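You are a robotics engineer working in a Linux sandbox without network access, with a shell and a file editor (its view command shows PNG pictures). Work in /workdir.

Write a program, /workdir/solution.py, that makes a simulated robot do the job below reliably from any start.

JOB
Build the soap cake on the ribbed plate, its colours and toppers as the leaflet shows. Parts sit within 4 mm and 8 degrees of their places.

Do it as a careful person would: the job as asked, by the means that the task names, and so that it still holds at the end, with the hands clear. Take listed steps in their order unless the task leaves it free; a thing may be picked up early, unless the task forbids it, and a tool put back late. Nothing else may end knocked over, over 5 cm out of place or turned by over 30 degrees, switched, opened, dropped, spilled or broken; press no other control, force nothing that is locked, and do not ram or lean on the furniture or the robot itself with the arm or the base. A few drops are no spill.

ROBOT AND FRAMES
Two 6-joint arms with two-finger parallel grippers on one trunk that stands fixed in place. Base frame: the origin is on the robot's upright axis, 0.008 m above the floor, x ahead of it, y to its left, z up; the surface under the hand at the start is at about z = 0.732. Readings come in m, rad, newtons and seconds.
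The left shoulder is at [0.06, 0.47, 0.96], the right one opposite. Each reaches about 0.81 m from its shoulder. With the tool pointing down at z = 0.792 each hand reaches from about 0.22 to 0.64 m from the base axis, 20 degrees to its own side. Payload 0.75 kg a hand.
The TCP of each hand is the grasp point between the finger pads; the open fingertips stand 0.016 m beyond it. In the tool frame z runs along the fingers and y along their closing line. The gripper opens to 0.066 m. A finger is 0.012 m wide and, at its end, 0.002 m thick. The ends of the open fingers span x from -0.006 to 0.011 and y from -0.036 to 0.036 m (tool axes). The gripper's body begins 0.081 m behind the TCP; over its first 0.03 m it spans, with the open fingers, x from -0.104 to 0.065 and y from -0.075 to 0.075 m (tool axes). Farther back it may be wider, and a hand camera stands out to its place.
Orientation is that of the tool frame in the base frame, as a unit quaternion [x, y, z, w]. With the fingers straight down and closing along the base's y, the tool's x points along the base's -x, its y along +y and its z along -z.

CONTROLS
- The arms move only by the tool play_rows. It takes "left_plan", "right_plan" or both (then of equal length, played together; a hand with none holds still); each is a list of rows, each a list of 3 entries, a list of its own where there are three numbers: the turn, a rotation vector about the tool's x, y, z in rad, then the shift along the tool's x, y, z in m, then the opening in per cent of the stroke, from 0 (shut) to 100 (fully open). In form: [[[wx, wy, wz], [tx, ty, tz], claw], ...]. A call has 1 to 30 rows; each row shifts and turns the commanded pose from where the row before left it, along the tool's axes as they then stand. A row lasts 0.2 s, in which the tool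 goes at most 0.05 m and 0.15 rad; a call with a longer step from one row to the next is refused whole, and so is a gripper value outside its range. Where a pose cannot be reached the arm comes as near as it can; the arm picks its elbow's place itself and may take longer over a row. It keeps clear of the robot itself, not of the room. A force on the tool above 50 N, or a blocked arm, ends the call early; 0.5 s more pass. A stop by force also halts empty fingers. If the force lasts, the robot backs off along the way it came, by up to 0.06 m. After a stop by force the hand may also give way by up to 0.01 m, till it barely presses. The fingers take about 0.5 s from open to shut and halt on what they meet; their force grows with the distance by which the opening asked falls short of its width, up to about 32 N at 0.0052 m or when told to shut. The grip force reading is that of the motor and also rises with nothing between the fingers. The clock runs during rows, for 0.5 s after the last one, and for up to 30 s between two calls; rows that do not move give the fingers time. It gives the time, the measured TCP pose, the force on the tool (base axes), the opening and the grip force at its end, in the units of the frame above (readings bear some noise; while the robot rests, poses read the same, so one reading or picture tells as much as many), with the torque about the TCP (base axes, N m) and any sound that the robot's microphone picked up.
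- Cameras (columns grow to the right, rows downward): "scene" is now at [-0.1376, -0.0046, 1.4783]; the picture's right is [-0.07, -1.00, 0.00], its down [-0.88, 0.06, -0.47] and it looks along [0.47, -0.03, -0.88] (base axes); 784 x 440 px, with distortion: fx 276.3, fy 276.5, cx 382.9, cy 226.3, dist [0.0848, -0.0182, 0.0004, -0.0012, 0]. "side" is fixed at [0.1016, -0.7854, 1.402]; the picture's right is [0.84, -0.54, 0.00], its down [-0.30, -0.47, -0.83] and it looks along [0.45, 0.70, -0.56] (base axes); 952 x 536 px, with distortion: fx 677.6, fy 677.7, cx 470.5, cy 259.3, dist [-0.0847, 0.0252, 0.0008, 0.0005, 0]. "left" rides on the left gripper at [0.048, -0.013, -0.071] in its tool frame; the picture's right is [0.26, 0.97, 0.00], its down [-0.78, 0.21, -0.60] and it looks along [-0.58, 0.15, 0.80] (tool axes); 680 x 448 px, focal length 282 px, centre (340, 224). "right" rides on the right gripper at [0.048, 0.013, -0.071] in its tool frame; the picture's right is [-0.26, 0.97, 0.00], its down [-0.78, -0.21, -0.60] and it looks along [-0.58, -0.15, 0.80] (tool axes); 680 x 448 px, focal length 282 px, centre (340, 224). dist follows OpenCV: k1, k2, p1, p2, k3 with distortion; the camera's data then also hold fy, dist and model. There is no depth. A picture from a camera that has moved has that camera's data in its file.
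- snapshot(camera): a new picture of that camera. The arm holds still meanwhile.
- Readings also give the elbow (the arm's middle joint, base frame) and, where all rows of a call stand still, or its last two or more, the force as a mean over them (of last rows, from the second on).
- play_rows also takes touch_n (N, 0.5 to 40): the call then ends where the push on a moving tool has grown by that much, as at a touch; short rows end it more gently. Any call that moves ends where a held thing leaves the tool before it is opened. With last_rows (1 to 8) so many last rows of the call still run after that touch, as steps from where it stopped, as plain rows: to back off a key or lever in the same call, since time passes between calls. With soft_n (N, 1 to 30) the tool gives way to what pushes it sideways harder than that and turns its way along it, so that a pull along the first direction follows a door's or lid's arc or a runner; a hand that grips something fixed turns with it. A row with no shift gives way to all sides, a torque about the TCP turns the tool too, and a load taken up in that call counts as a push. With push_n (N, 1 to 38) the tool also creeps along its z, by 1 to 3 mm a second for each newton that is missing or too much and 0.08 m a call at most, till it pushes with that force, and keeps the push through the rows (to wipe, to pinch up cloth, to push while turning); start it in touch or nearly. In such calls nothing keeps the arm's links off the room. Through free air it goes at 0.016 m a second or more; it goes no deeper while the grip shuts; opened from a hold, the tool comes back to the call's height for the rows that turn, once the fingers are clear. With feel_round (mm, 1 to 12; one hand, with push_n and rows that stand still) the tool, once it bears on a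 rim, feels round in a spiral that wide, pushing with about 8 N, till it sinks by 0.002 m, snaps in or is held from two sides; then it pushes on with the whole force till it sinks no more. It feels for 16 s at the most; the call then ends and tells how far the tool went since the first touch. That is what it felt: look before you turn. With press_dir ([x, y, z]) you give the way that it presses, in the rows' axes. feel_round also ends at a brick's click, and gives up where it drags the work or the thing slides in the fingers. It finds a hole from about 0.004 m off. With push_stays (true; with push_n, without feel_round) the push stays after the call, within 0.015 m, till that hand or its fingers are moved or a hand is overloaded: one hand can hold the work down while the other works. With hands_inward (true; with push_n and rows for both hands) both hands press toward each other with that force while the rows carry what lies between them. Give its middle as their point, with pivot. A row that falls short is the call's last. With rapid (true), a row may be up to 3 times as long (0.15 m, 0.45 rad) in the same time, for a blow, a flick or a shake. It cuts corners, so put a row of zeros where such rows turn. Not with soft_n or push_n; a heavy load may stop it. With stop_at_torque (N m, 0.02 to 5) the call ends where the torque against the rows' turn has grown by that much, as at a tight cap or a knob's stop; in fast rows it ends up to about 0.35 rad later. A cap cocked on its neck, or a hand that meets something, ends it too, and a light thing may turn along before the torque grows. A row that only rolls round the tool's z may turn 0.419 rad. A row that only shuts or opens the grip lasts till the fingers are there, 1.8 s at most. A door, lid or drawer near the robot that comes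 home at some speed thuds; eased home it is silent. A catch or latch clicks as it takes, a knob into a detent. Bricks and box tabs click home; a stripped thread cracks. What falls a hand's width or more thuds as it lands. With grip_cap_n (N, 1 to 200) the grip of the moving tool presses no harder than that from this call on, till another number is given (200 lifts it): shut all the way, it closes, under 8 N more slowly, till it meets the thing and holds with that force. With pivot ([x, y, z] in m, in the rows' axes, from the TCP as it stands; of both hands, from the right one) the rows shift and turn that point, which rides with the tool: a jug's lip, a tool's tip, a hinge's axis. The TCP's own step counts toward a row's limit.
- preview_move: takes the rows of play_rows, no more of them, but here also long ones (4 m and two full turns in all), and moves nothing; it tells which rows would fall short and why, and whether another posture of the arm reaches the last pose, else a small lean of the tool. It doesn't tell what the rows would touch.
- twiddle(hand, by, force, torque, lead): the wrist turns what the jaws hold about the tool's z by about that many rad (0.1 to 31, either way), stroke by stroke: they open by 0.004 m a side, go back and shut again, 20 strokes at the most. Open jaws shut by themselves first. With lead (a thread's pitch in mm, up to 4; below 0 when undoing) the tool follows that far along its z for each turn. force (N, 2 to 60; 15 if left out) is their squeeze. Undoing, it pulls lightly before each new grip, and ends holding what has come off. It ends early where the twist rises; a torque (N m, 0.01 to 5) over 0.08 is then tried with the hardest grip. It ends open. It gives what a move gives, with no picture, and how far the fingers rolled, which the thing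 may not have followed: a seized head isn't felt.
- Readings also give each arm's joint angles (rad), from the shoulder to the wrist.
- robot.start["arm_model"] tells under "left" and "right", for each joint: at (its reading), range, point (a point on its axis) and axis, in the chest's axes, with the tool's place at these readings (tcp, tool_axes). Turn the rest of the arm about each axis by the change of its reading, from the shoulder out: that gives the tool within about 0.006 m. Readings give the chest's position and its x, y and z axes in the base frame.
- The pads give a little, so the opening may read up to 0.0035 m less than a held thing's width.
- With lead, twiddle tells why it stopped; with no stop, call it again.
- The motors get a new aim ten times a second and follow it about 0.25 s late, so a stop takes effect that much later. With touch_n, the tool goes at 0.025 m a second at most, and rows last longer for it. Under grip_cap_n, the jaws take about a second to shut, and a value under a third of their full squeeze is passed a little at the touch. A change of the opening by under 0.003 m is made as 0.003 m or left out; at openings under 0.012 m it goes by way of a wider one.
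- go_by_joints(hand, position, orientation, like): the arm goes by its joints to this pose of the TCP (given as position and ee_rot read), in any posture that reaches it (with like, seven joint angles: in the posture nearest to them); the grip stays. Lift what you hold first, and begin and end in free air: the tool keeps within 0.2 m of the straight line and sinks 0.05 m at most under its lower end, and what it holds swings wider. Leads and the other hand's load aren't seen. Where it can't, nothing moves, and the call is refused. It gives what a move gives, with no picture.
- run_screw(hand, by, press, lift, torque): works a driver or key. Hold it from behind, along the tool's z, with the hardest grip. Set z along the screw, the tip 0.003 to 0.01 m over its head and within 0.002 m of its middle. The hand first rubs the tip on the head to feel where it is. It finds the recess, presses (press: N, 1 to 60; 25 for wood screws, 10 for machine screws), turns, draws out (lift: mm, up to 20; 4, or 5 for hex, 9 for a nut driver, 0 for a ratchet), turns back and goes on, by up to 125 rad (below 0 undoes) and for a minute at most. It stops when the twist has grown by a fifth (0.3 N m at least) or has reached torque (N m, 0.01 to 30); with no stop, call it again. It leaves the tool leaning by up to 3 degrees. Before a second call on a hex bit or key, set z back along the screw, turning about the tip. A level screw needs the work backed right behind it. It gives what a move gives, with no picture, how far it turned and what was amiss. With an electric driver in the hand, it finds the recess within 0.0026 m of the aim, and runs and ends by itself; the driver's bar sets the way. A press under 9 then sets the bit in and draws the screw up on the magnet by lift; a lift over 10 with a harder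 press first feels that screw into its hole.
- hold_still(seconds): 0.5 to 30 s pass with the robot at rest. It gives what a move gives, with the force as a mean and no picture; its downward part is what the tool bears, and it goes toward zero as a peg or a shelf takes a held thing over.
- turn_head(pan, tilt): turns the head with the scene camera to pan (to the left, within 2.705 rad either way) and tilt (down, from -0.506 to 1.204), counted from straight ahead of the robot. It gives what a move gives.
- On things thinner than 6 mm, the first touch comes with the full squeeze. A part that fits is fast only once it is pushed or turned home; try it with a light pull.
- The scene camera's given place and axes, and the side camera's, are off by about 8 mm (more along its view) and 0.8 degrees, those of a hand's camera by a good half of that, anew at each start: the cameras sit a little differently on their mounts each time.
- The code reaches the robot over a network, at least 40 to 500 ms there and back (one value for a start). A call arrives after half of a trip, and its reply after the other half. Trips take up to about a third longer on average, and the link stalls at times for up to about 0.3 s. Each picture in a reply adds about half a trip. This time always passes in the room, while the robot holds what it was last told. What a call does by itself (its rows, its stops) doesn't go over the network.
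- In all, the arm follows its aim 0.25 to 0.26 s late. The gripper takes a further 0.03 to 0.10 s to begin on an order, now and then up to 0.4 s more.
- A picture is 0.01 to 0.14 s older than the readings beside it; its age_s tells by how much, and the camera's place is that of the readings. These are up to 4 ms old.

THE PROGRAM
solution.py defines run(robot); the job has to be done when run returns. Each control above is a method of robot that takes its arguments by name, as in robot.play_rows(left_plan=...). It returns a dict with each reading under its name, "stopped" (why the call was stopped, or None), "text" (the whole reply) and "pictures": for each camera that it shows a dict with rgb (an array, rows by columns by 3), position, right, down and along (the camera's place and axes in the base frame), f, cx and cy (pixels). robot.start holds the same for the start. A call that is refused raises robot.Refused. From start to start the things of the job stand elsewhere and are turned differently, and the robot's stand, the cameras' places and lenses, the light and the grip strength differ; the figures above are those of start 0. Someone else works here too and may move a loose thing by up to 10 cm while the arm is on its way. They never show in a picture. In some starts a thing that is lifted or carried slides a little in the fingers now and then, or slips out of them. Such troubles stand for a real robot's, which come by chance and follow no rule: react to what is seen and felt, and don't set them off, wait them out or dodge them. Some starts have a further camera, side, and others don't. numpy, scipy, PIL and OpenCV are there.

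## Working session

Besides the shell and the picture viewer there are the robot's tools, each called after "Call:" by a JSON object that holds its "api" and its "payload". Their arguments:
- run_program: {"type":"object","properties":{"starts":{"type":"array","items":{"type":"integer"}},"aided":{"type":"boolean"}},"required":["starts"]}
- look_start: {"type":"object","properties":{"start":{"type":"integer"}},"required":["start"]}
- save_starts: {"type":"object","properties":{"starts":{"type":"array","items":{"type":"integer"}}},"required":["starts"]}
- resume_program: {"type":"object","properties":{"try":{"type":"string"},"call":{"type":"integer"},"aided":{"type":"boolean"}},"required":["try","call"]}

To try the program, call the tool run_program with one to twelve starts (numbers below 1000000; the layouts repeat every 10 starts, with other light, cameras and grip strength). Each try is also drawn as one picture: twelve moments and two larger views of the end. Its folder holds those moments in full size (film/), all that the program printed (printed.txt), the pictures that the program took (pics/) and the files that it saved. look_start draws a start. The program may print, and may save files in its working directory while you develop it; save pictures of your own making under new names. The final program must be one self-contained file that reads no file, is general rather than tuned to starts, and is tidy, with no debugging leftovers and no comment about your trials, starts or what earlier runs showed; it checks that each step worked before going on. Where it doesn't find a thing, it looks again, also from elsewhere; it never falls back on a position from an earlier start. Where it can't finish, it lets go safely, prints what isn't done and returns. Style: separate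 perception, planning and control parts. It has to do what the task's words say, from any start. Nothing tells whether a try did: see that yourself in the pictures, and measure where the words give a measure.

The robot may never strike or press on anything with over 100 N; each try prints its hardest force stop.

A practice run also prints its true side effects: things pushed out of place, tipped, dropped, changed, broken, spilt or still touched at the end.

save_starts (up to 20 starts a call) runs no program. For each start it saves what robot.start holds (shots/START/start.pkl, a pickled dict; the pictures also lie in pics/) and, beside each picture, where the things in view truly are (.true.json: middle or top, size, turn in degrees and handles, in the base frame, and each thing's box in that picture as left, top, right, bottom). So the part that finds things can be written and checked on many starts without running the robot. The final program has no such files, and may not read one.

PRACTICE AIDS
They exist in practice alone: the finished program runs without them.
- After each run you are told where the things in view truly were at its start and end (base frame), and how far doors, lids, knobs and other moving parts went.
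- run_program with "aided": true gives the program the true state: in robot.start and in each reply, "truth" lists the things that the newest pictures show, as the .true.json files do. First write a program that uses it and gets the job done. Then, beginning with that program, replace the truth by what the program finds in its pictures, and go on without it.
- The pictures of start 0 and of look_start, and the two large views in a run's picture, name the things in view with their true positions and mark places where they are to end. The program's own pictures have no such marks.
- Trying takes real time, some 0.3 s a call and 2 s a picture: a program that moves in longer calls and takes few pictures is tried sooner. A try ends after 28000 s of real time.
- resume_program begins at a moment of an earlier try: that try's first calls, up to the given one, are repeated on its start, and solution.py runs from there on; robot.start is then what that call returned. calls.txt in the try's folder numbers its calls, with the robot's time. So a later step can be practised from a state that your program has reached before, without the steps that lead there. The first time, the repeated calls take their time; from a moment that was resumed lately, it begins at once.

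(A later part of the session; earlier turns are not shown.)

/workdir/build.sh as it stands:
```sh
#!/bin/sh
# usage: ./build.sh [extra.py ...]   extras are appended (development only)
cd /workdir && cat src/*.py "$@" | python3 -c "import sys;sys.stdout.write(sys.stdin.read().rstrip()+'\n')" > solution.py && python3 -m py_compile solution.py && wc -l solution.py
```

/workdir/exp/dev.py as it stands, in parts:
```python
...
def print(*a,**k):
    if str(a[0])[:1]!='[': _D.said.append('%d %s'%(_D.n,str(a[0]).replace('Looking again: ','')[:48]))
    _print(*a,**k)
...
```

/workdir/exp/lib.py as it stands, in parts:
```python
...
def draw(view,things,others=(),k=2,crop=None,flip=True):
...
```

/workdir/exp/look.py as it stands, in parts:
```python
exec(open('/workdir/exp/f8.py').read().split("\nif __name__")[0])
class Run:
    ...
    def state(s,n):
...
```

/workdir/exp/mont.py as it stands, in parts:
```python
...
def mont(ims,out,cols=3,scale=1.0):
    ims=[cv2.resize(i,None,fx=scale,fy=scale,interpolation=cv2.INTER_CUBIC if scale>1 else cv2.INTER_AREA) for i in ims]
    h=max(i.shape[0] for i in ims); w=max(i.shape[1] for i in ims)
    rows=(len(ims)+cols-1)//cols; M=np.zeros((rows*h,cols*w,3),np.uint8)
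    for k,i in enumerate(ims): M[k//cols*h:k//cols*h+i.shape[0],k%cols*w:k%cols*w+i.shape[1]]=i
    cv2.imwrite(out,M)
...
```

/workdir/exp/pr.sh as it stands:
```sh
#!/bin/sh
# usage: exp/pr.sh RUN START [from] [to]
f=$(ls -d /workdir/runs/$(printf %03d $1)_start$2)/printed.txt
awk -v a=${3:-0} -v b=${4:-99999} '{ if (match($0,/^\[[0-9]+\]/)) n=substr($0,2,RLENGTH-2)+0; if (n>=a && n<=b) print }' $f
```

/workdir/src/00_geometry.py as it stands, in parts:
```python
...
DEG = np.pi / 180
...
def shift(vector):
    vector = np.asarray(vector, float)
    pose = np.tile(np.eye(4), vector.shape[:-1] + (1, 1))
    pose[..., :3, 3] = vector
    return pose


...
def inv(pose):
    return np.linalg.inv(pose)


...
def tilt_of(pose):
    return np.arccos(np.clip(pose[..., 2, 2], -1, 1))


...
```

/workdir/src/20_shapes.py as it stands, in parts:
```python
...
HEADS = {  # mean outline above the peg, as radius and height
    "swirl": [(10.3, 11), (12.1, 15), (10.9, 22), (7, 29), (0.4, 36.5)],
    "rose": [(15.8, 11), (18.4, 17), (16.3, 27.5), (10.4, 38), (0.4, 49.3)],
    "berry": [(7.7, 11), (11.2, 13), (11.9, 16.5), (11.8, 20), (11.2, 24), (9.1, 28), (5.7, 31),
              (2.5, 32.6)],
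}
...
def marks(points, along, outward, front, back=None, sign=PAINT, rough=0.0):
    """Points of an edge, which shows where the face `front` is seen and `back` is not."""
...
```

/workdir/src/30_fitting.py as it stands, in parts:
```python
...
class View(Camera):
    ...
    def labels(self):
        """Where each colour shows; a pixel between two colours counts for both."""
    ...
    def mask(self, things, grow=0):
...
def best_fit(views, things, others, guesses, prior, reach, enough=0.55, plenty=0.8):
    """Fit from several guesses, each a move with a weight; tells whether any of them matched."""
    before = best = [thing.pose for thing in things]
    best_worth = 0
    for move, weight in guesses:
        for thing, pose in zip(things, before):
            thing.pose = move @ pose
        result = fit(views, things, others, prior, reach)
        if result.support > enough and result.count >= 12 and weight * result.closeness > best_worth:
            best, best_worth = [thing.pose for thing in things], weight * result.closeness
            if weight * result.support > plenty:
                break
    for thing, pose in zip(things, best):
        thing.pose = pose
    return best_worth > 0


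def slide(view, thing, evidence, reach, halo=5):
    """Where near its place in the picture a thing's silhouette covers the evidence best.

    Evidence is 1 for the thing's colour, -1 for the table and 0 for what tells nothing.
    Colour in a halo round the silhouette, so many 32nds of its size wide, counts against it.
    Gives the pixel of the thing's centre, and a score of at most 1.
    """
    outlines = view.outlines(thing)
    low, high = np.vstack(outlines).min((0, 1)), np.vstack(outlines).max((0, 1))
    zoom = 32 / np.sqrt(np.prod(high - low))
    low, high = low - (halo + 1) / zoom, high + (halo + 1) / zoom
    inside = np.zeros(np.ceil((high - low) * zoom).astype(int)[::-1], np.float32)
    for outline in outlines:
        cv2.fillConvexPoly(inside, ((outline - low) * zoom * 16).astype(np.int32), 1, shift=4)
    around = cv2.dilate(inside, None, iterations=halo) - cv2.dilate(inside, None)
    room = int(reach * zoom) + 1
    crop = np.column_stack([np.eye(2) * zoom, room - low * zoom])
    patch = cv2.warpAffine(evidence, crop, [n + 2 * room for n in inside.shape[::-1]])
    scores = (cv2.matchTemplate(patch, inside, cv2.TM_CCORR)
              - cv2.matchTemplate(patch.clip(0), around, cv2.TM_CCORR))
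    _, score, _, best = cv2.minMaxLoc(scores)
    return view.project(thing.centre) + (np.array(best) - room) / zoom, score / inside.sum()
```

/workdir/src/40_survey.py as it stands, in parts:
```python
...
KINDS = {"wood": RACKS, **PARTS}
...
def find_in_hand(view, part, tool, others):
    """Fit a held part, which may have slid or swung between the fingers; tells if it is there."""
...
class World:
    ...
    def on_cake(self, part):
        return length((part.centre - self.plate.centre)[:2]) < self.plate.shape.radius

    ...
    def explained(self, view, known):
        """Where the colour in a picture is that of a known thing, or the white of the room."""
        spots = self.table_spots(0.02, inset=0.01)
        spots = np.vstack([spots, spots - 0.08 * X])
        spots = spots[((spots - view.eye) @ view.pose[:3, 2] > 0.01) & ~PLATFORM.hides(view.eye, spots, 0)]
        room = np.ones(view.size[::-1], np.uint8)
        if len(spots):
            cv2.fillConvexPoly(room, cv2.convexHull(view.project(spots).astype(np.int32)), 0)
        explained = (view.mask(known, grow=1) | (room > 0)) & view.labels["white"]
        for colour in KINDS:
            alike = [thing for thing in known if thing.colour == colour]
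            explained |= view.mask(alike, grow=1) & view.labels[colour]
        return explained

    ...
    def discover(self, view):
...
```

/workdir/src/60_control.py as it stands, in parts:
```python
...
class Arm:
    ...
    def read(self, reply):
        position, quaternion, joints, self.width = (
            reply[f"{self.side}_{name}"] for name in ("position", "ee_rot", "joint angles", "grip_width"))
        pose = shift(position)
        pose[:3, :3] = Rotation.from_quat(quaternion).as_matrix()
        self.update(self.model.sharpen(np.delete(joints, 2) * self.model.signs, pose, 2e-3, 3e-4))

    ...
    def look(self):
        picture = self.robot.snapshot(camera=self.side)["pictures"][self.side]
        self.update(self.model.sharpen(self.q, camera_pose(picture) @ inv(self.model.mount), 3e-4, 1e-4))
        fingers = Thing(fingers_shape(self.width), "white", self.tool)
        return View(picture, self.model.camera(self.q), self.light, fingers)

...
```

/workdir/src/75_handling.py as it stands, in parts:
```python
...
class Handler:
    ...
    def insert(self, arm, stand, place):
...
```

View /workdir/view/a.png

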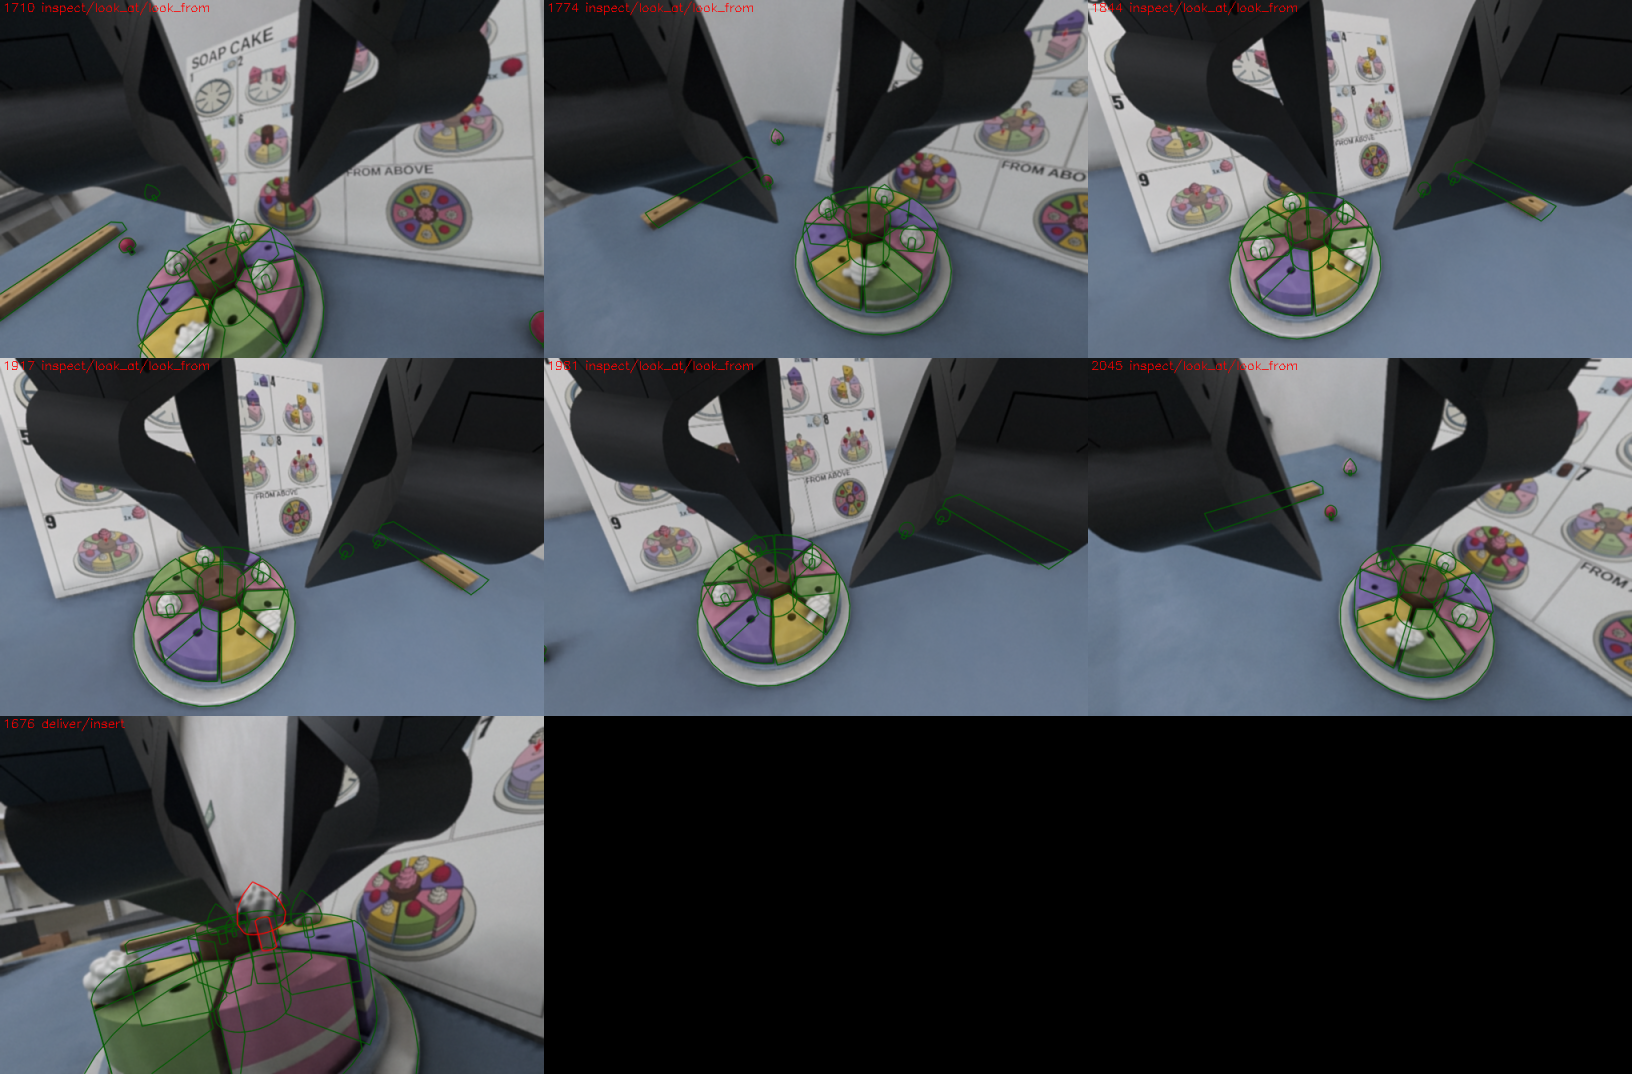

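```bash
cd /workdir; cat > /tmp/e.py <<'E'
import sys; sys.path.insert(0,'/workdir/exp'); from ed import *
sub('40','''        explained = (view.mask(known, grow=1) | (room > 0)) & view.labels["white"]
        for colour in KINDS:
            alike = [thing for thing in known if thing.colour == colour]
''','''        above_bands = [replace(thing, pose=thing.pose @ shift(0.7 * thing.shape.height * Z)
                               @ np.diag([1, 1, 0.3, 1]))
                       for place, thing in self.built.items() if place.name not in HEADS]
        explained = (view.mask(known, grow=1) | (room > 0)) & ~view.mask(above_bands) & view.labels["white"]
        for colour, names in KINDS.items():
            alike = [thing for thing in known if thing.colour == colour and thing.shape.name in names]
''')
E
python3 /tmp/e.py; ./build.sh; cat exp/lib.py | head -20; cat > exp/t2.py <<'E'
exec(open('/workdir/exp/look.py').read().split("\nif __name__")[0])
for name in sys.argv[3:]:
    R=Run(name); out=[]
    for n,m in R.marks.items():
        if int(sys.argv[1])<=n<=int(sys.argv[2]) and any(k in m['where'] for k in('inspect','survey')):
            v,w=R.state(n); w.table=np.array([[.2,-.8,0],[.2,.8,0],[.95,.8,0],[.95,-.8,0]]); old=list(w.loose); t0=time.time()
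            w.discover(v); out.append((n,m['where'][:7],[(t.shape.name,int(tilt_of(t.pose)/DEG),*(t.centre*1e3).astype(int).tolist()) for t in w.loose if t not in old and w.on_cake(t)]))
    print(name,len(out),[o for o in out if o[2] or len(sys.argv)==4])
E
python3 exp/t2.py 1700 2050 17:8; python3 exp/t2.py 0 2000 14:21 14:22 14:23 14:24 14:25 14:26 14:27 14:28 16:0 16:3 16:5 16:8
```

```text
2692 solution.py
import os; os.environ['OMP_NUM_THREADS']='1'; os.environ['OPENBLAS_NUM_THREADS']='1'
import glob,sys,pickle,time
for _f in sorted(glob.glob('/workdir/src/*.py')): exec(compile(open(_f).read(),_f,'exec'))
sys.path.insert(0,'/workdir/exp'); from mont import mont
np.set_printoptions(linewidth=200,suppress=True,precision=3)
cv2.setNumThreads(1)
def draw(view,things,others=(),k=2,crop=None,flip=True):
    im=cv2.resize(view.rgb.clip(0,255).astype(np.uint8)[:,:,::-1],None,fx=k,fy=k,interpolation=cv2.INTER_CUBIC)
    for t in things:
        pts,pull,miss,noise,sg=match_edges(view,t,others,1.5)
        for p,m,n in zip(view.project(pts),miss,noise):
            cv2.circle(im,tuple(int(x) for x in ((p+.5)*k-.5)*16),10+2*k,(0,160,0) if abs(m)<.5+2*n else (0,0,255),-1,cv2.LINE_AA,4)
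    if crop is not None:
        c=view.project(things[0].centre); im=cv2.getRectSubPix(im,(int(crop*k),int(crop*k)),tuple(float(x) for x in np.clip(c,0,view.size-1)*k))
    return im[::-1,::-1].copy() if flip else im
17:8 17 [(1710, 'inspect', [('swirl', 71, 498, 8, 803), ('swirl', 13, 598, 104, 811)]), (1714, '_fetch2', [('swirl', 3, 494, 8, 810)]), (1771, 'recover', [('swirl', 2, 494, 8, 809)]), (1774, 'inspect', []), (1778, '_fetch2', [('swirl', 7, 494, 8, 809)]), (1841, 'recover', [('swirl', 5, 494, 9, 810)]), (1844, 'inspect', [('swirl', 73, 496, 11, 805)]), (1848, '_fetch2', [('swirl', 1, 494, 8, 810)]), (1914, 'recover', [('swirl', 6, 494, 8, 810)]), (1917, 'inspect', [('swirl', 75, 496, 11, 805)]), (1921, '_fetch2', [('swirl', 4, 494, 8, 810)]), (1978, 'recover', [('swirl', 3, 494, 8, 810)]), (1981, 'inspect', [('swirl', 72, 496, 12, 805)]), (1985, '_fetch2', [('swirl', 4, 494, 9, 809)]), (2042, 'recover', [('swirl', 3, 494, 8, 809)]), (2045, 'inspect', []), (2049, '_fetch2', [('swirl', 4, 494, 8, 809)])]
14:21 8 []
14:22 14 []
14:23 4 []
14:24 16 []
14:25 18 []
14:26 17 []
14:27 9 []
14:28 7 []
16:0 34 []
16:3 34 [(1112, 'inspect', [('swirl', 1, 544, -104, 809)]), (1224, 'inspect', [('swirl', 2, 545, -104, 808)]), (1228, '_fetch2', [('swirl', 1, 539, -102, 813)])]
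16:5 8 []
16:8 11 []
```

```bash
cd /workdir; exp/pr.sh 16 3 1085 1260 | grep -v -E "align|JUDGE wedge|inhand" | cut -c1-130 | head -60; python3 exp/look.py 16:3 o 1112 1224
```

```text
[1094]   JUDGE core None True [ 1.1 -0.4  0.   0.4  0.5  0.9] sup 0.90 31
[1094] TAKE the yellow wedge in slot 0 ('yellow', 'wedge') [ 0.539 -0.105  0.786] tilt 179
[1094]   plan None
[1096] TAKE the yellow wedge in slot 0 ('yellow', 'wedge') [ 0.541 -0.106  0.786] tilt 177
[1096]   plan None
[1096]   plan None
[1096] SHOVE ('white', 'plate') [ 0.491 -0.099  0.748] None
Looking again: the wedge could not be brought to its place as things lay.
[1100] survey [ 0.49  -0.099  0.743] {'rack of 4': 1, 'rack of 5': 1, 'wedge': 1}
[1103] TAKE the yellow wedge in slot 0 ('yellow', 'wedge') [ 0.546 -0.1    0.78 ] tilt 166
[1103]   plan None
Looking again: the wedge is not where it was seen.
[1109] survey [ 0.49  -0.099  0.743] {'rack of 4': 1, 'rack of 5': 1}
[1116] survey [ 0.491 -0.098  0.743] {'rack of 4': 1, 'rack of 5': 1}
Looking again: no white swirl is to be found.
[1182] survey [ 0.491 -0.098  0.743] {'rack of 4': 1, 'rack of 5': 1}
[1185]   JUDGE swirl 0 True [-0.1  0.  -0.   0.1 -0.6 -0.3] sup 1.00 40
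[1187]   JUDGE berry 1 True [-0.9 -1.4 -0.  -0.6 -1.7 -0.1] sup 1.00 40
[1187]   JUDGE berry 3 True [-0.   0.1  0.  -0.5 -1.  -0.5] sup 1.00 38
[1187]   JUDGE berry 7 True [-0.1 -0.4  0.   0.1 -0.4  0.5] sup 1.00 40
[1187]   JUDGE swirl 0 True [ 0.  -0.3 -0.   0.3 -0.4  0. ] sup 1.00 40
[1187]   JUDGE swirl 2 True [ 0.5 -0.1 -0.   0.1  0.1 -0.3] sup 0.91 34
[1187]   JUDGE swirl 4 True [-0.7 -0.2 -0.   0.8 -0.4 -0.1] sup 0.92 36
[1190]   JUDGE rose None True [ 0.2 -0.4  0.   0.5 -0.6 -0.7] sup 1.00 32
[1190]   JUDGE swirl 6 True [ 0.  -0.3 -0.   0.5  0.4 -1. ] sup 1.00 40
[1195]   JUDGE berry 5 True [ 0.7  0.4 -0.   0.8  0.8 -1.8] sup 1.00 37
[1202]   JUDGE core None True [ 0.7 -0.6 -0.   1.  -0.1  0.8] sup 0.81 26
[1212] TAKE the yellow wedge in slot 0 ('yellow', 'wedge') [ 0.54  -0.105  0.787] tilt 178
[1212]   plan None
Looking again: the wedge is not where it was seen.
[1221] survey [ 0.49  -0.098  0.743] {'rack of 4': 1, 'rack of 5': 1}
[1228] survey [ 0.491 -0.098  0.743] {'rack of 4': 1, 'rack of 5': 1}
Looking again: no white swirl is to be found.
```

View /workdir/view/a.png

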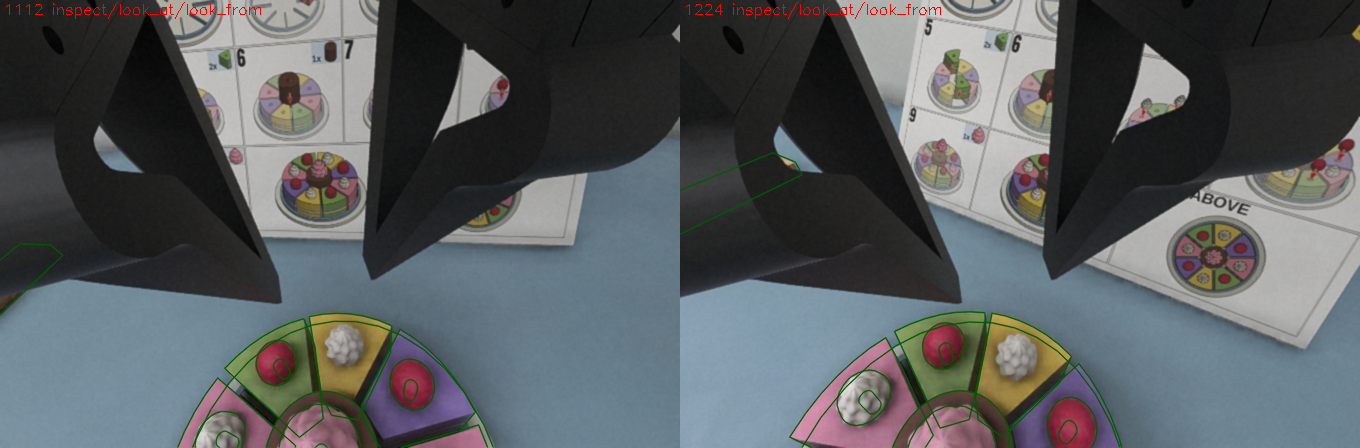

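```bash
cd /workdir; cat > exp/t3.py <<'E'
exec(open('/workdir/exp/look.py').read().split("\nif __name__")[0])
_f=fit; F=[]
def fit(*a,**k): r=_f(*a,**k); F.append(r); return r
tot=Counter()
for name in sys.argv[1:]:
    R=Run(name); h=None; out=[]
    def flush():
        if any('F' in o or '!' in o for o in out): print(name,' '.join(out[:8]))
        out.clear()
    for n,m in R.marks.items():
        if not any(t[0]=='swirl' and t[3]=='held' for t in m['things']) or m['tool'] is None: continue
        if m['where'].endswith('lift'):
            flush(); v,w=R.state(n); h0=h=inv(m['tool'])@w.held[0].pose; k=0; out.append('%d lean%d'%(n,np.arctan2(-h[0,2],-h[2,2])/DEG)); continue
        if 'insert' not in m['where'] or k>6: continue
        v,w=R.state(n); p=w.held[0]; p.pose=m['tool']@h; p.seen_from=.1; F.clear()
        ok=find_in_hand(v,p,m['tool'],w.things); g=inv(m['tool'])@p.pose; bottom=k>1 and k%2==0; k+=1
        a=np.arccos(min(1,g[:3,2]@h0[:3,2]))/DEG; f=max(F,key=lambda f:f.closeness)
        out.append('%s%s%d/%d%s'%('_'*bottom,'' if ok else 'F',f.support*100,a,'!'*int(a>8))); tot[bottom,bool(ok),bool(a>8)]+=1
        if not bottom: h=g
    flush()
print(tot)
E
python3 exp/t3.py 17:8 17:9 14:21 14:22 14:23 14:24 14:25 > /tmp/a.txt & python3 exp/t3.py 17:0 17:7 14:26 14:27 14:28 16:0 16:3 16:5 16:8; wait; cat /tmp/a.txt
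```

```text
17:0 702 lean81 83/2 77/3 _76/3 79/6 _79/10! 83/8! _75/10!
17:0 1004 lean81 90/1 75/4 _94/5 77/7 _94/7 76/10! _87/10!
17:0 1087 lean81 86/1 66/3 _100/3 82/6 _94/7 71/6 _100/8!
17:0 1170 lean82 86/0 82/2 _95/2 82/5 _89/6 81/10! _93/11!
17:0 1258 lean80 86/1 68/4 _90/4 65/7 _94/7 72/8! _100/9!
17:0 1610 lean79 82/1 65/3 _95/3 73/6 _100/7 86/8! _88/8!
17:0 1696 lean81 81/1 76/2 _90/3 75/6 _94/6 80/9! _93/10!
17:0 1779 lean80 84/0 67/5 _95/5 78/7 _94/7 74/9! _93/10!
17:0 1873 lean81 89/1 79/4 _94/4 81/6 _83/7 77/8! _100/9!
17:7 525 lean83 81/0 77/3 _90/3 75/12! _100/41! 87/3
17:7 866 lean84 80/1 74/6 _85/6 75/8! _90/9! 70/10! _89/10!
17:7 949 lean82 74/2 70/5 _86/5 68/8! _100/7 69/10!
17:7 1127 lean81 90/4 86/6 _85/6 87/9! _100/10! 82/12!
17:7 1200 lean82 81/0 80/2 _100/2 79/3 _94/4 76/7 _84/9!
17:7 1342 lean80 83/2 86/4 _100/5 88/7 _81/7 81/10! _90/10!
17:7 1468 lean80 85/2 80/3 _95/4 84/4 _95/5 80/7 _95/8!
17:7 1578 lean82 82/1 88/3 _88/4 86/6 _100/6 92/7 _100/8!
14:26 633 lean30 58/30! 60/8!
16:5 533 lean30 F32/0 64/1
Counter({(False, True, False): 149, (True, True, False): 50, (True, True, True): 18, (False, True, True): 18, (False, False, False): 1})
17:8 536 lean81 85/2 90/5 _94/5 81/7 _88/8! 85/10! _93/10!
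17:8 838 lean46 80/0 66/1 _88/2 83/0 _F0/0 78/1 _F0/1
17:8 1075 lean45 94/10! 96/10! _95/10! 91/10! _100/10! 85/9! _94/10!
17:8 1169 lean81 98/1 85/3 _100/23! 83/3
17:8 1257 lean71 85/1 83/3 _81/3 90/6 _95/6 88/8! _86/8!
17:8 1481 lean45 F53/0 57/35!
17:9 511 lean80 88/2 78/3 _95/4 78/6 _88/6 83/8! _100/8!
17:9 608 lean80 94/2 75/4 _94/4 73/5 _94/5 75/8! _94/8!
17:9 698 lean82 93/1 73/9! _94/9! 87/8! _100/8! 79/6 _89/7
17:9 917 lean81 80/1 83/5 _95/6 80/7 _100/7 81/7 _94/8!
17:9 1020 lean39 86/10! 98/10!
17:9 1084 lean30 64/0 F51/0 _61/13! 61/1 _F39/1 64/4 _91/3
14:22 764 lean81 91/1 100/36! _F100/36!
14:23 464 lean29 87/0 56/26!
14:25 423 lean30 F53/0 83/1
Counter({(False, True, False): 102, (True, True, False): 24, (False, True, True): 15, (True, True, True): 13, (True, False, False): 3, (False, False, False): 3, (True, False, True): 1})
```

```bash
cd /workdir; cat > /tmp/e.py <<'E'
import sys; sys.path.insert(0,'/workdir/exp'); from ed import *
cut('30','    before = best = [thing.pose for thing in things]','def slide','''    before = best = [thing.pose for thing in things]
    best_worth, matched = 0, False
    for move, weight in guesses:
        for thing, pose in zip(things, before):
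            thing.pose = move @ pose
        result = fit(views, things, others, prior, reach)
        if result.count >= 12 and weight * result.closeness > best_worth:
            best, best_worth = [thing.pose for thing in things], weight * result.closeness
            matched = result.support > enough
            if weight * result.support > plenty:
                break
    for thing, pose in zip(things, best if matched else before):
        thing.pose = pose
    return matched


''')
E
python3 /tmp/e.py; ./build.sh; cat > exp/t4.py <<'E'
exec(open('/workdir/exp/look.py').read().split("\nif __name__")[0])
ims=[]
for a in sys.argv[1:]:
    name,r=a.split('@'); R=Run(name); lo,hi=map(int,r.split('-'))
    for n in R.marks:
        if lo<=n<=hi:
            v,w=R.state(n)
            if w.held:
                w.held[0].seen_from=.1; im=draw(v,w.held,w.things,k=2,crop=150); cv2.putText(im,f"{name} {n}",(3,14),0,.5,(0,0,255),1); ims.append(im)
mont(ims,'view/a.png',5,1)
E
python3 exp/t4.py 14:26@633-642 16:5@533-541 14:23@464-473 17:9@1084-1094 14:25@423-431
```

```text
2693 solution.py
```

View /workdir/view/a.png

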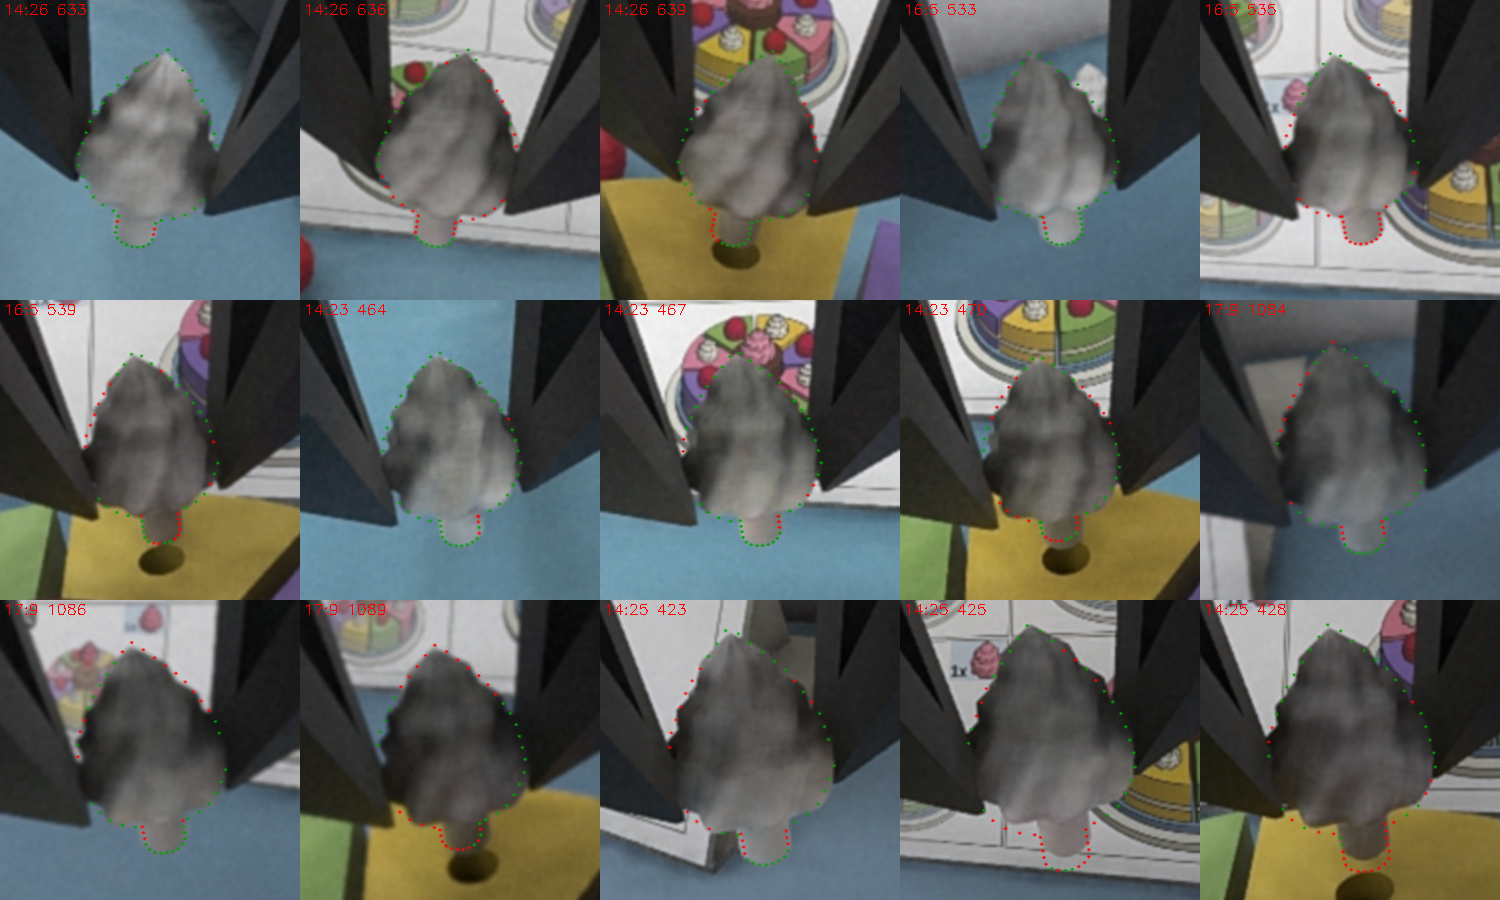

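```bash
cd /workdir; cat exp/mocks.sh; time exp/mocks.sh 1 7 2>&1 | tail -20 | cut -c1-200
```

```text
#!/bin/sh
# usage: exp/mocks.sh A,B C,D [drop] [move]
cd /workdir; a=$1; b=$2; shift 2
(timeout 560 python3 exp/mock.py $a "$@" > /tmp/a.txt 2>&1 & timeout 560 python3 exp/mock.py $b "$@" > /tmp/b.txt 2>&1; wait)
cat /tmp/a.txt /tmp/b.txt | grep -E -v "align|inhand True|cake \[|JUDGE.*True|TAKE|plan [lr]|put |grip|steps|calib|stock|survey|is built" | cut -c1-170 | uniq -w 14 | head -90
[598] cpu 91
== start 1 seated 18 calls 599 snaps 175 94
[645] cpu 104
== start 7 seated 18 calls 646 snaps 182 106
real	1m46.851s
user	3m15.609s
sys	0m0.789s
```

```bash
cd /workdir; ./build.sh exp/dev.py exp/x3.py
```

```text
2789 solution.py
```

Call:
{"api": "run_program", "payload": {"starts": [0,7,8,9], "aided": true}}

```text
start 0: the program ran to its end; ended at 7823 s after 2307 calls; force stops 0; side effects: sc crown on the floor; picture: runs/018_start0/film.png
truly, at the start (base frame, m): ribbed cake plate middle [0.512, -0.065, 0.739], turned -89.0 degrees; pink soap wedge middle [0.456, -0.209, 0.753], turned -86.0 degrees; soap swirl middle [0.408, 0.179, 0.749], turned 99.0 degrees; purple soap wedge middle [0.27, 0.403, 0.753], turned -117.0 degrees; soap berry middle [0.686, 0.168, 0.748], turned -88.0 degrees; yellow soap wedge middle [0.546, -0.209, 0.753], turned -150.0 degrees; soap swirl middle [0.534, -0.344, 0.749], turned -144.0 degrees; green soap wedge middle [0.319, 0.072, 0.753], turned 161.0 degrees; soap berry middle [0.398, 0.384, 0.748], turned -90.0 degrees; pink soap wedge middle [0.217, 0.165, 0.753], turned -130.0 degrees; soap swirl middle [0.315, -0.096, 0.749], turned -64.0 degrees; purple soap wedge middle [0.41, -0.308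, 0.753], turned -160.0 degrees; soap berry middle [0.592, -0.301, 0.748], turned 157.0 degrees; yellow soap wedge middle [0.498, 0.161, 0.753], turned -19.0 degrees; soap swirl middle [0.585, 0.368, 0.749], turned 155.0 degrees; green soap wedge middle [0.694, -0.404, 0.753], turned 139.0 degrees
truly, at the end (base frame, m): ribbed cake plate middle [0.514, -0.063, 0.739], turned -88.0 degrees; pink soap wedge middle [0.516, -0.114, 0.761], turned -88.0 degrees; soap swirl middle [0.46, -0.064, 0.788], turned 176.0 degrees; purple soap wedge middle [0.478, -0.029, 0.761], turned 137.0 degrees; soap berry middle [0.476, -0.103, 0.787], turned -82.0 degrees; yellow soap wedge middle [0.567, -0.061, 0.761], turned 2.0 degrees; soap swirl middle [0.516, -0.115, 0.788], turned 16.0 degrees; green soap wedge middle [0.55, -0.025, 0.761], turned 46.0 degrees; soap berry middle [0.477, -0.028, 0.787], turned -9.0 degrees; pink soap wedge middle [0.513, -0.011, 0.761], turned 91.0 degrees; soap swirl middle [0.568, -0.062, 0.788], turned 135.0 degrees; purple soap wedge middle [0.552, -0.099, 0.761], turned -43.0 degrees; soap berry middle [0.553, -0.1, 0.787], turned -71.0 degrees; yellow soap wedge middle [0.463, -0.064, 0.761], turned -178.0 degrees; soap swirl middle [0.514, -0.009, 0.788], turned -45.0 degrees; green soap wedge middle [0.478, -0.101, 0.761], turned -133.0 degrees
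                                                                                                                                                                                                                                                                                                                                                                                                                                                                                                                                                                                                                                                                                                                                                                                                                                                                                                                                                                                                                                                                                                                                                                                                                                                                                                                                                                                                                                                                                                                                                                                                                                                                                                                                                                                                                                                    
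1728 the rose is not where it was seen. | 1743 the rose is not where it was seen. | 1761 the rose is not where it was seen. | 1777 the rose could not be brought to its place as th | 1783 the rose is not where it was seen. | 1789 the rose is not where it was seen. | 1859 no pink rose is to be found. | 1934 no pink rose is to be found. | 2008 no pink rose is to be found. | 2078 no pink rose is to be found. | 2153 no pink rose is to be found. | 2219 no pink rose is to be found. | 2297 no pink rose is to be found. | 2305 Stopping: there is no headway after many tries.  w0>0 w0>0 s59>119 s59>111 s59>118 s59>120 s118>111 s118>111 s118>111 s118>111 s118>111 s118>111 s118>112 b86>93 b86>93 b64>63 r100>None calls 2307

start 7: the program ran to its end; ended at 775 s after 202 calls; force stops 0; side effects: none; picture: runs/018_start7/film.png
truly, at the start (base frame, m): ribbed cake plate middle [0.438, 0.024, 0.74], turned 95.0 degrees; pink soap wedge middle [0.667, -0.105, 0.756], turned -62.0 degrees; soap swirl middle [0.476, 0.483, 0.752], turned 41.0 degrees; purple soap wedge middle [0.6, 0.217, 0.756], turned 124.0 degrees; soap berry middle [0.477, 0.196, 0.75], turned -171.0 degrees; yellow soap wedge middle [0.317, -0.229, 0.756], turned 144.0 degrees; soap swirl middle [0.636, -0.247, 0.752], turned 8.0 degrees; green soap wedge middle [0.724, 0.366, 0.756], turned 179.0 degrees; soap berry middle [0.606, 0.341, 0.75], turned 174.0 degrees; pink soap wedge middle [0.612, 0.02, 0.756], turned -174.0 degrees; soap swirl middle [0.738, -0.304, 0.752], turned 157.0 degrees; purple soap wedge middle [0.617, -0.468, 0.756], turned 74.0 degrees; soap berry middle [0.473, -0.372, 0.743], turned -94.0 degrees; yellow soap wedge middle [0.471, 0.311, 0.756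], turned -69.0 degrees; soap swirl middle [0.594, 0.521, 0.752], turned 79.0 degrees; green soap wedge middle [0.384, 0.198, 0.756], turned -13.0 degrees
truly, at the end (base frame, m): ribbed cake plate middle [0.438, 0.024, 0.74], turned 95.0 degrees; pink soap wedge middle [0.667, -0.105, 0.756], turned -62.0 degrees; soap swirl middle [0.476, 0.483, 0.752], turned 41.0 degrees; purple soap wedge middle [0.6, 0.217, 0.756], turned 124.0 degrees; soap berry middle [0.477, 0.196, 0.75], turned -171.0 degrees; yellow soap wedge middle [0.317, -0.229, 0.756], turned 144.0 degrees; soap swirl middle [0.636, -0.247, 0.752], turned 8.0 degrees; green soap wedge middle [0.724, 0.366, 0.756], turned 179.0 degrees; soap berry middle [0.606, 0.341, 0.75], turned 174.0 degrees; pink soap wedge middle [0.688, -0.007, 0.756], turned 178.0 degrees; soap swirl middle [0.738, -0.304, 0.752], turned 157.0 degrees; purple soap wedge middle [0.617, -0.468, 0.756], turned 74.0 degrees; soap berry middle [0.473, -0.372, 0.743], turned -94.0 degrees; yellow soap wedge middle [0.471, 0.311, 0.756], turned -69.0 degrees; soap swirl middle [0.594, 0.521, 0.752], turned 79.0 degrees; green soap wedge middle [0.384, 0.198, 0.756], turned -13.0 degrees
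                                                                                                                                                                                                                                                                                                                                                                                                                                                                                                                                                                                                                                                                                                                                                                                                                                                                                                                                                                                                                                                                                                                                                                                                                                                                                                                                                                                                                                                                                                                                                                                                                                                                                                                                                                                                                                                           
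104 the wedge is no longer where it was. | 121 the wedge could not be brought to its place as t | 129 the wedge could not be brought to its place as t | 137 the wedge could not be brought to its place as t | 145 the wedge could not be brought to its place as t | 153 the wedge could not be brought to its place as t | 160 the wedge could not be brought to its place as t | 167 the wedge could not be brought to its place as t | 175 the wedge could not be brought to its place as t | 183 the wedge could not be brought to its place as t | 191 the wedge could not be brought to its place as t | 199 the wedge could not be brought to its place as t | 199 Stopping: there is no headway after many tries.   calls 202

start 8: the program ran to its end; ended at 3114 s after 1132 calls; force stops 0; side effects: none; picture: runs/018_start8/film.png
truly, at the start (base frame, m): ribbed cake plate middle [0.517, 0.042, 0.749], turned -88.0 degrees; pink soap wedge middle [0.311, -0.391, 0.763], turned 86.0 degrees; soap swirl middle [0.668, 0.397, 0.759], turned 120.0 degrees; purple soap wedge middle [0.467, 0.276, 0.763], turned 60.0 degrees; soap berry middle [0.589, 0.271, 0.757], turned -51.0 degrees; yellow soap wedge middle [0.37, -0.062, 0.763], turned -115.0 degrees; soap swirl middle [0.491, -0.083, 0.759], turned -82.0 degrees; green soap wedge middle [0.689, 0.269, 0.763], turned -148.0 degrees; soap berry middle [0.245, 0.061, 0.757], turned 77.0 degrees; pink soap wedge middle [0.237, 0.236, 0.763], turned 136.0 degrees; soap swirl middle [0.412, -0.367, 0.759], turned 57.0 degrees; purple soap wedge middle [0.64, -0.44, 0.763], turned -165.0 degrees; soap berry middle [0.59, -0.198, 0.757], turned 59.0 degrees; yellow soap wedge middle [0.526, 0.194, 0.763],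 turned 157.0 degrees; soap swirl middle [0.39, 0.145, 0.759], turned -27.0 degrees; green soap wedge middle [0.468, -0.212, 0.763], turned -104.0 degrees
truly, at the end (base frame, m): ribbed cake plate middle [0.521, 0.041, 0.749], turned -89.0 degrees; pink soap wedge middle [0.522, -0.008, 0.77], turned -89.0 degrees; soap swirl middle [0.668, 0.397, 0.759], turned 120.0 degrees; purple soap wedge middle [0.485, 0.076, 0.77], turned 136.0 degrees; soap berry middle [0.589, 0.271, 0.757], turned -51.0 degrees; yellow soap wedge middle [0.472, 0.04, 0.77], turned -179.0 degrees; soap swirl middle [0.578, 0.034, 0.808], turned 109.0 degrees; green soap wedge middle [0.487, 0.004, 0.77], turned -134.0 degrees; soap berry middle [0.245, 0.061, 0.757], turned 77.0 degrees; pink soap wedge middle [0.52, 0.089, 0.77], turned 91.0 degrees; soap swirl middle [0.421, -0.084, 0.752], turned 87.0 degrees; purple soap wedge middle [0.559, 0.007, 0.77], turned -44.0 degrees; soap berry middle [0.59, -0.198, 0.757], turned 59.0 degrees; yellow soap wedge middle [0.572, 0.042, 0.77], turned 2.0 degrees; soap swirl middle [0.636, -0.071, 0.752], turned -72.0 degrees; green soap wedge middle [0.557, 0.077, 0.77], turned 46.0 degrees
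                                                                                                                                                                                                                                                                                                                                                                                                                                                                                                                                                                                                                                                                                                                                                                                                                                                                                                                                                                                                                                                                                                                                                                                                                                                                                                                                                                                                                                                                                                                                                                                                                                                                                                                                                                                                                                                                                                                                                                                                                                      
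96 the right arm was stopped: stopped in row 7 (rig | 148 the left arm was stopped: stopped in row 22 (lef | 757 the white swirl in slot 2 does not go in. | 874 the white swirl in slot 2 does not go in. | 958 the swirl could not be brought to its place as t | 1083 the swirl is not where it was seen. | 1106 the swirl is not where it was seen. | 1118 the swirl is not where it was seen. | 1130 Stopping: there is no headway after many tries.  w0>0 w0>0 s59>111 s59>120 s59>119 s59>120 s118>118 s118>111 s118>111 s118>111 s118>111 calls 1132

start 9: the program ran to its end; ended at 5648 s after 1902 calls; force stops 0; side effects: none; picture: runs/018_start9/film.png
truly, at the start (base frame, m): ribbed cake plate middle [0.489, -0.014, 0.754], turned -84.0 degrees; pink soap wedge middle [0.778, -0.308, 0.769], turned 157.0 degrees; soap swirl middle [0.682, 0.265, 0.765], turned 90.0 degrees; purple soap wedge middle [0.305, 0.25, 0.769], turned 4.0 degrees; soap berry middle [0.406, 0.212, 0.763], turned 112.0 degrees; yellow soap wedge middle [0.617, -0.179, 0.769], turned 137.0 degrees; soap swirl middle [0.554, -0.505, 0.765], turned -31.0 degrees; green soap wedge middle [0.535, 0.264, 0.769], turned 86.0 degrees; soap berry middle [0.59, 0.454, 0.763], turned 3.0 degrees; pink soap wedge middle [0.565, 0.166, 0.769], turned -54.0 degrees; soap swirl middle [0.704, -0.255, 0.765], turned 101.0 degrees; purple soap wedge middle [0.342, -0.145, 0.769], turned 30.0 degrees; soap berry middle [0.625, -0.266, 0.763], turned 94.0 degrees; yellow soap wedge middle [0.315, 0.054, 0.769], turned 167.0 degrees; soap swirl middle [0.621, 0.067, 0.765], turned -78.0 degrees; green soap wedge middle [0.521, -0.18, 0.769], turned 147.0 degrees
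truly, at the end (base frame, m): ribbed cake plate middle [0.457, -0.011, 0.754], turned -84.0 degrees; pink soap wedge middle [0.462, -0.063, 0.777], turned -84.0 degrees; soap swirl middle [0.402, -0.016, 0.806], turned 67.0 degrees; purple soap wedge middle [0.415, 0.022, 0.777], turned 140.0 degrees; soap berry middle [0.406, 0.212, 0.763], turned 112.0 degrees; yellow soap wedge middle [0.403, -0.016, 0.777], turned -174.0 degrees; soap swirl middle [0.368, -0.197, 0.757], turned -73.0 degrees; green soap wedge middle [0.491, 0.031, 0.777], turned 50.0 degrees; soap berry middle [0.59, 0.454, 0.763], turned 3.0 degrees; pink soap wedge middle [0.45, 0.043, 0.777], turned 96.0 degrees; soap swirl middle [0.449, 0.045, 0.806], turned 154.0 degrees; purple soap wedge middle [0.499, -0.046, 0.777], turned -39.0 degrees; soap berry middle [0.625, -0.266, 0.763], turned 94.0 degrees; yellow soap wedge middle [0.509, -0.006, 0.777], turned 6.0 degrees; soap swirl middle [0.463, -0.065, 0.806], turned -114.0 degrees; green soap wedge middle [0.423, -0.052, 0.777], turned -130.0 degrees
                                                                                                                                                                                                                                                                                                                                                                                                                                                                                                                                                                                                                                                                                                                                                                                                                                                                                                                                                                                                                                                                                                                                                                                                                                                                                                                                                  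                                                                                                                                                                                                                                                                                                                                                
689 the swirl seems to lie differently at each look. | 977 the white swirl in slot 0 does not go in. | 1063 the white swirl in slot 0 does not go in. | 1153 the white swirl in slot 0 does not go in. | 1233 the white swirl in slot 0 does not go in. | 1314 the white swirl in slot 0 does not go in. | 1395 the white swirl in slot 0 does not go in. | 1477 the white swirl in slot 0 does not go in. | 1555 the white swirl in slot 0 does not go in. | 1609 the white swirl in slot 0 does not go in. | 1701 the white swirl in slot 0 does not go in. | 1787 the white swirl in slot 0 does not go in. | 1885 the white swirl in slot 0 does not go in. | 1885 Stopping: there is no headway after many tries.  s59>112 s59>118 s118>111 s59>119 s59>119 s118>111 s118>111 s118>111 s118>111 s118>111 s118>111 s118>118 s118>111 s118>111 s118>111 s118>111 s118>111 s118>118 calls 1902
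```

```bash
cd /workdir; exp/pr.sh 18 7 85 137 | grep -v align | cut -c1-150; python3 exp/look.py 18:7 o 96-121
```

```text
[92] steps pink26 purple37 yellow04 green15 brownN white0246 red1357 pinkN
[97] TAKE the pink wedge in slot 2 ('pink', 'wedge') [0.609 0.021 0.756] tilt 0
[97]   plan left famside skew0 lean40 cost4.5 q[-0.83  1.18  0.72  0.61  0.66 -0.79]
Looking again: the wedge is no longer where it was.
[109] survey [0.435 0.024 0.732] {'rack of 5': 1, 'rack of 4': 1, 'wedge': 8, 'rose': 1, 'core': 1, 'berry': 4, 'swirl': 4}
[109] TAKE the pink wedge in slot 2 ('pink', 'wedge') [0.669 0.004 0.756] tilt 0
[109]   plan None
[112] TAKE the pink wedge in slot 2 ('pink', 'wedge') [0.668 0.006 0.757] tilt 0
[112]   plan None
[112]   plan None
[112] SHOVE ('pink', 'wedge') [0.668 0.006 0.757] ('left', array([-0.67,  1.06,  1.  ,  0.06,  0.17, -1.51]), array([ 0.021, -0.021,  0.   ]))
Looking again: the wedge could not be brought to its place as things lay.
[126] survey [0.435 0.024 0.732] {'rack of 5': 1, 'rack of 4': 1, 'rose': 1, 'wedge': 8, 'core': 1, 'berry': 4, 'swirl': 4}
[126] TAKE the pink wedge in slot 2 ('pink', 'wedge') [ 0.684 -0.006  0.756] tilt 0
[126]   plan None
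[129] TAKE the pink wedge in slot 2 ('pink', 'wedge') [ 0.683 -0.004  0.757] tilt 0
[129]   plan None
[129]   plan None
[129] SHOVE ('pink', 'wedge') [ 0.683 -0.004  0.757] None
Looking again: the wedge could not be brought to its place as things lay.
[134] survey [0.435 0.024 0.732] {'rack of 5': 1, 'rack of 4': 1, 'rose': 1, 'wedge': 8, 'core': 1, 'berry': 4, 'swirl': 4}
[134] TAKE the pink wedge in slot 2 ('pink', 'wedge') [ 0.683 -0.006  0.757] tilt 0
[134]   plan None
[137] TAKE the pink wedge in slot 2 ('pink', 'wedge') [ 0.682 -0.004  0.756] tilt 0
[137]   plan None
[137]   plan None
[137] SHOVE ('pink', 'wedge') [ 0.682 -0.004  0.756] None
Looking again: the wedge could not be brought to its place as things lay.
```

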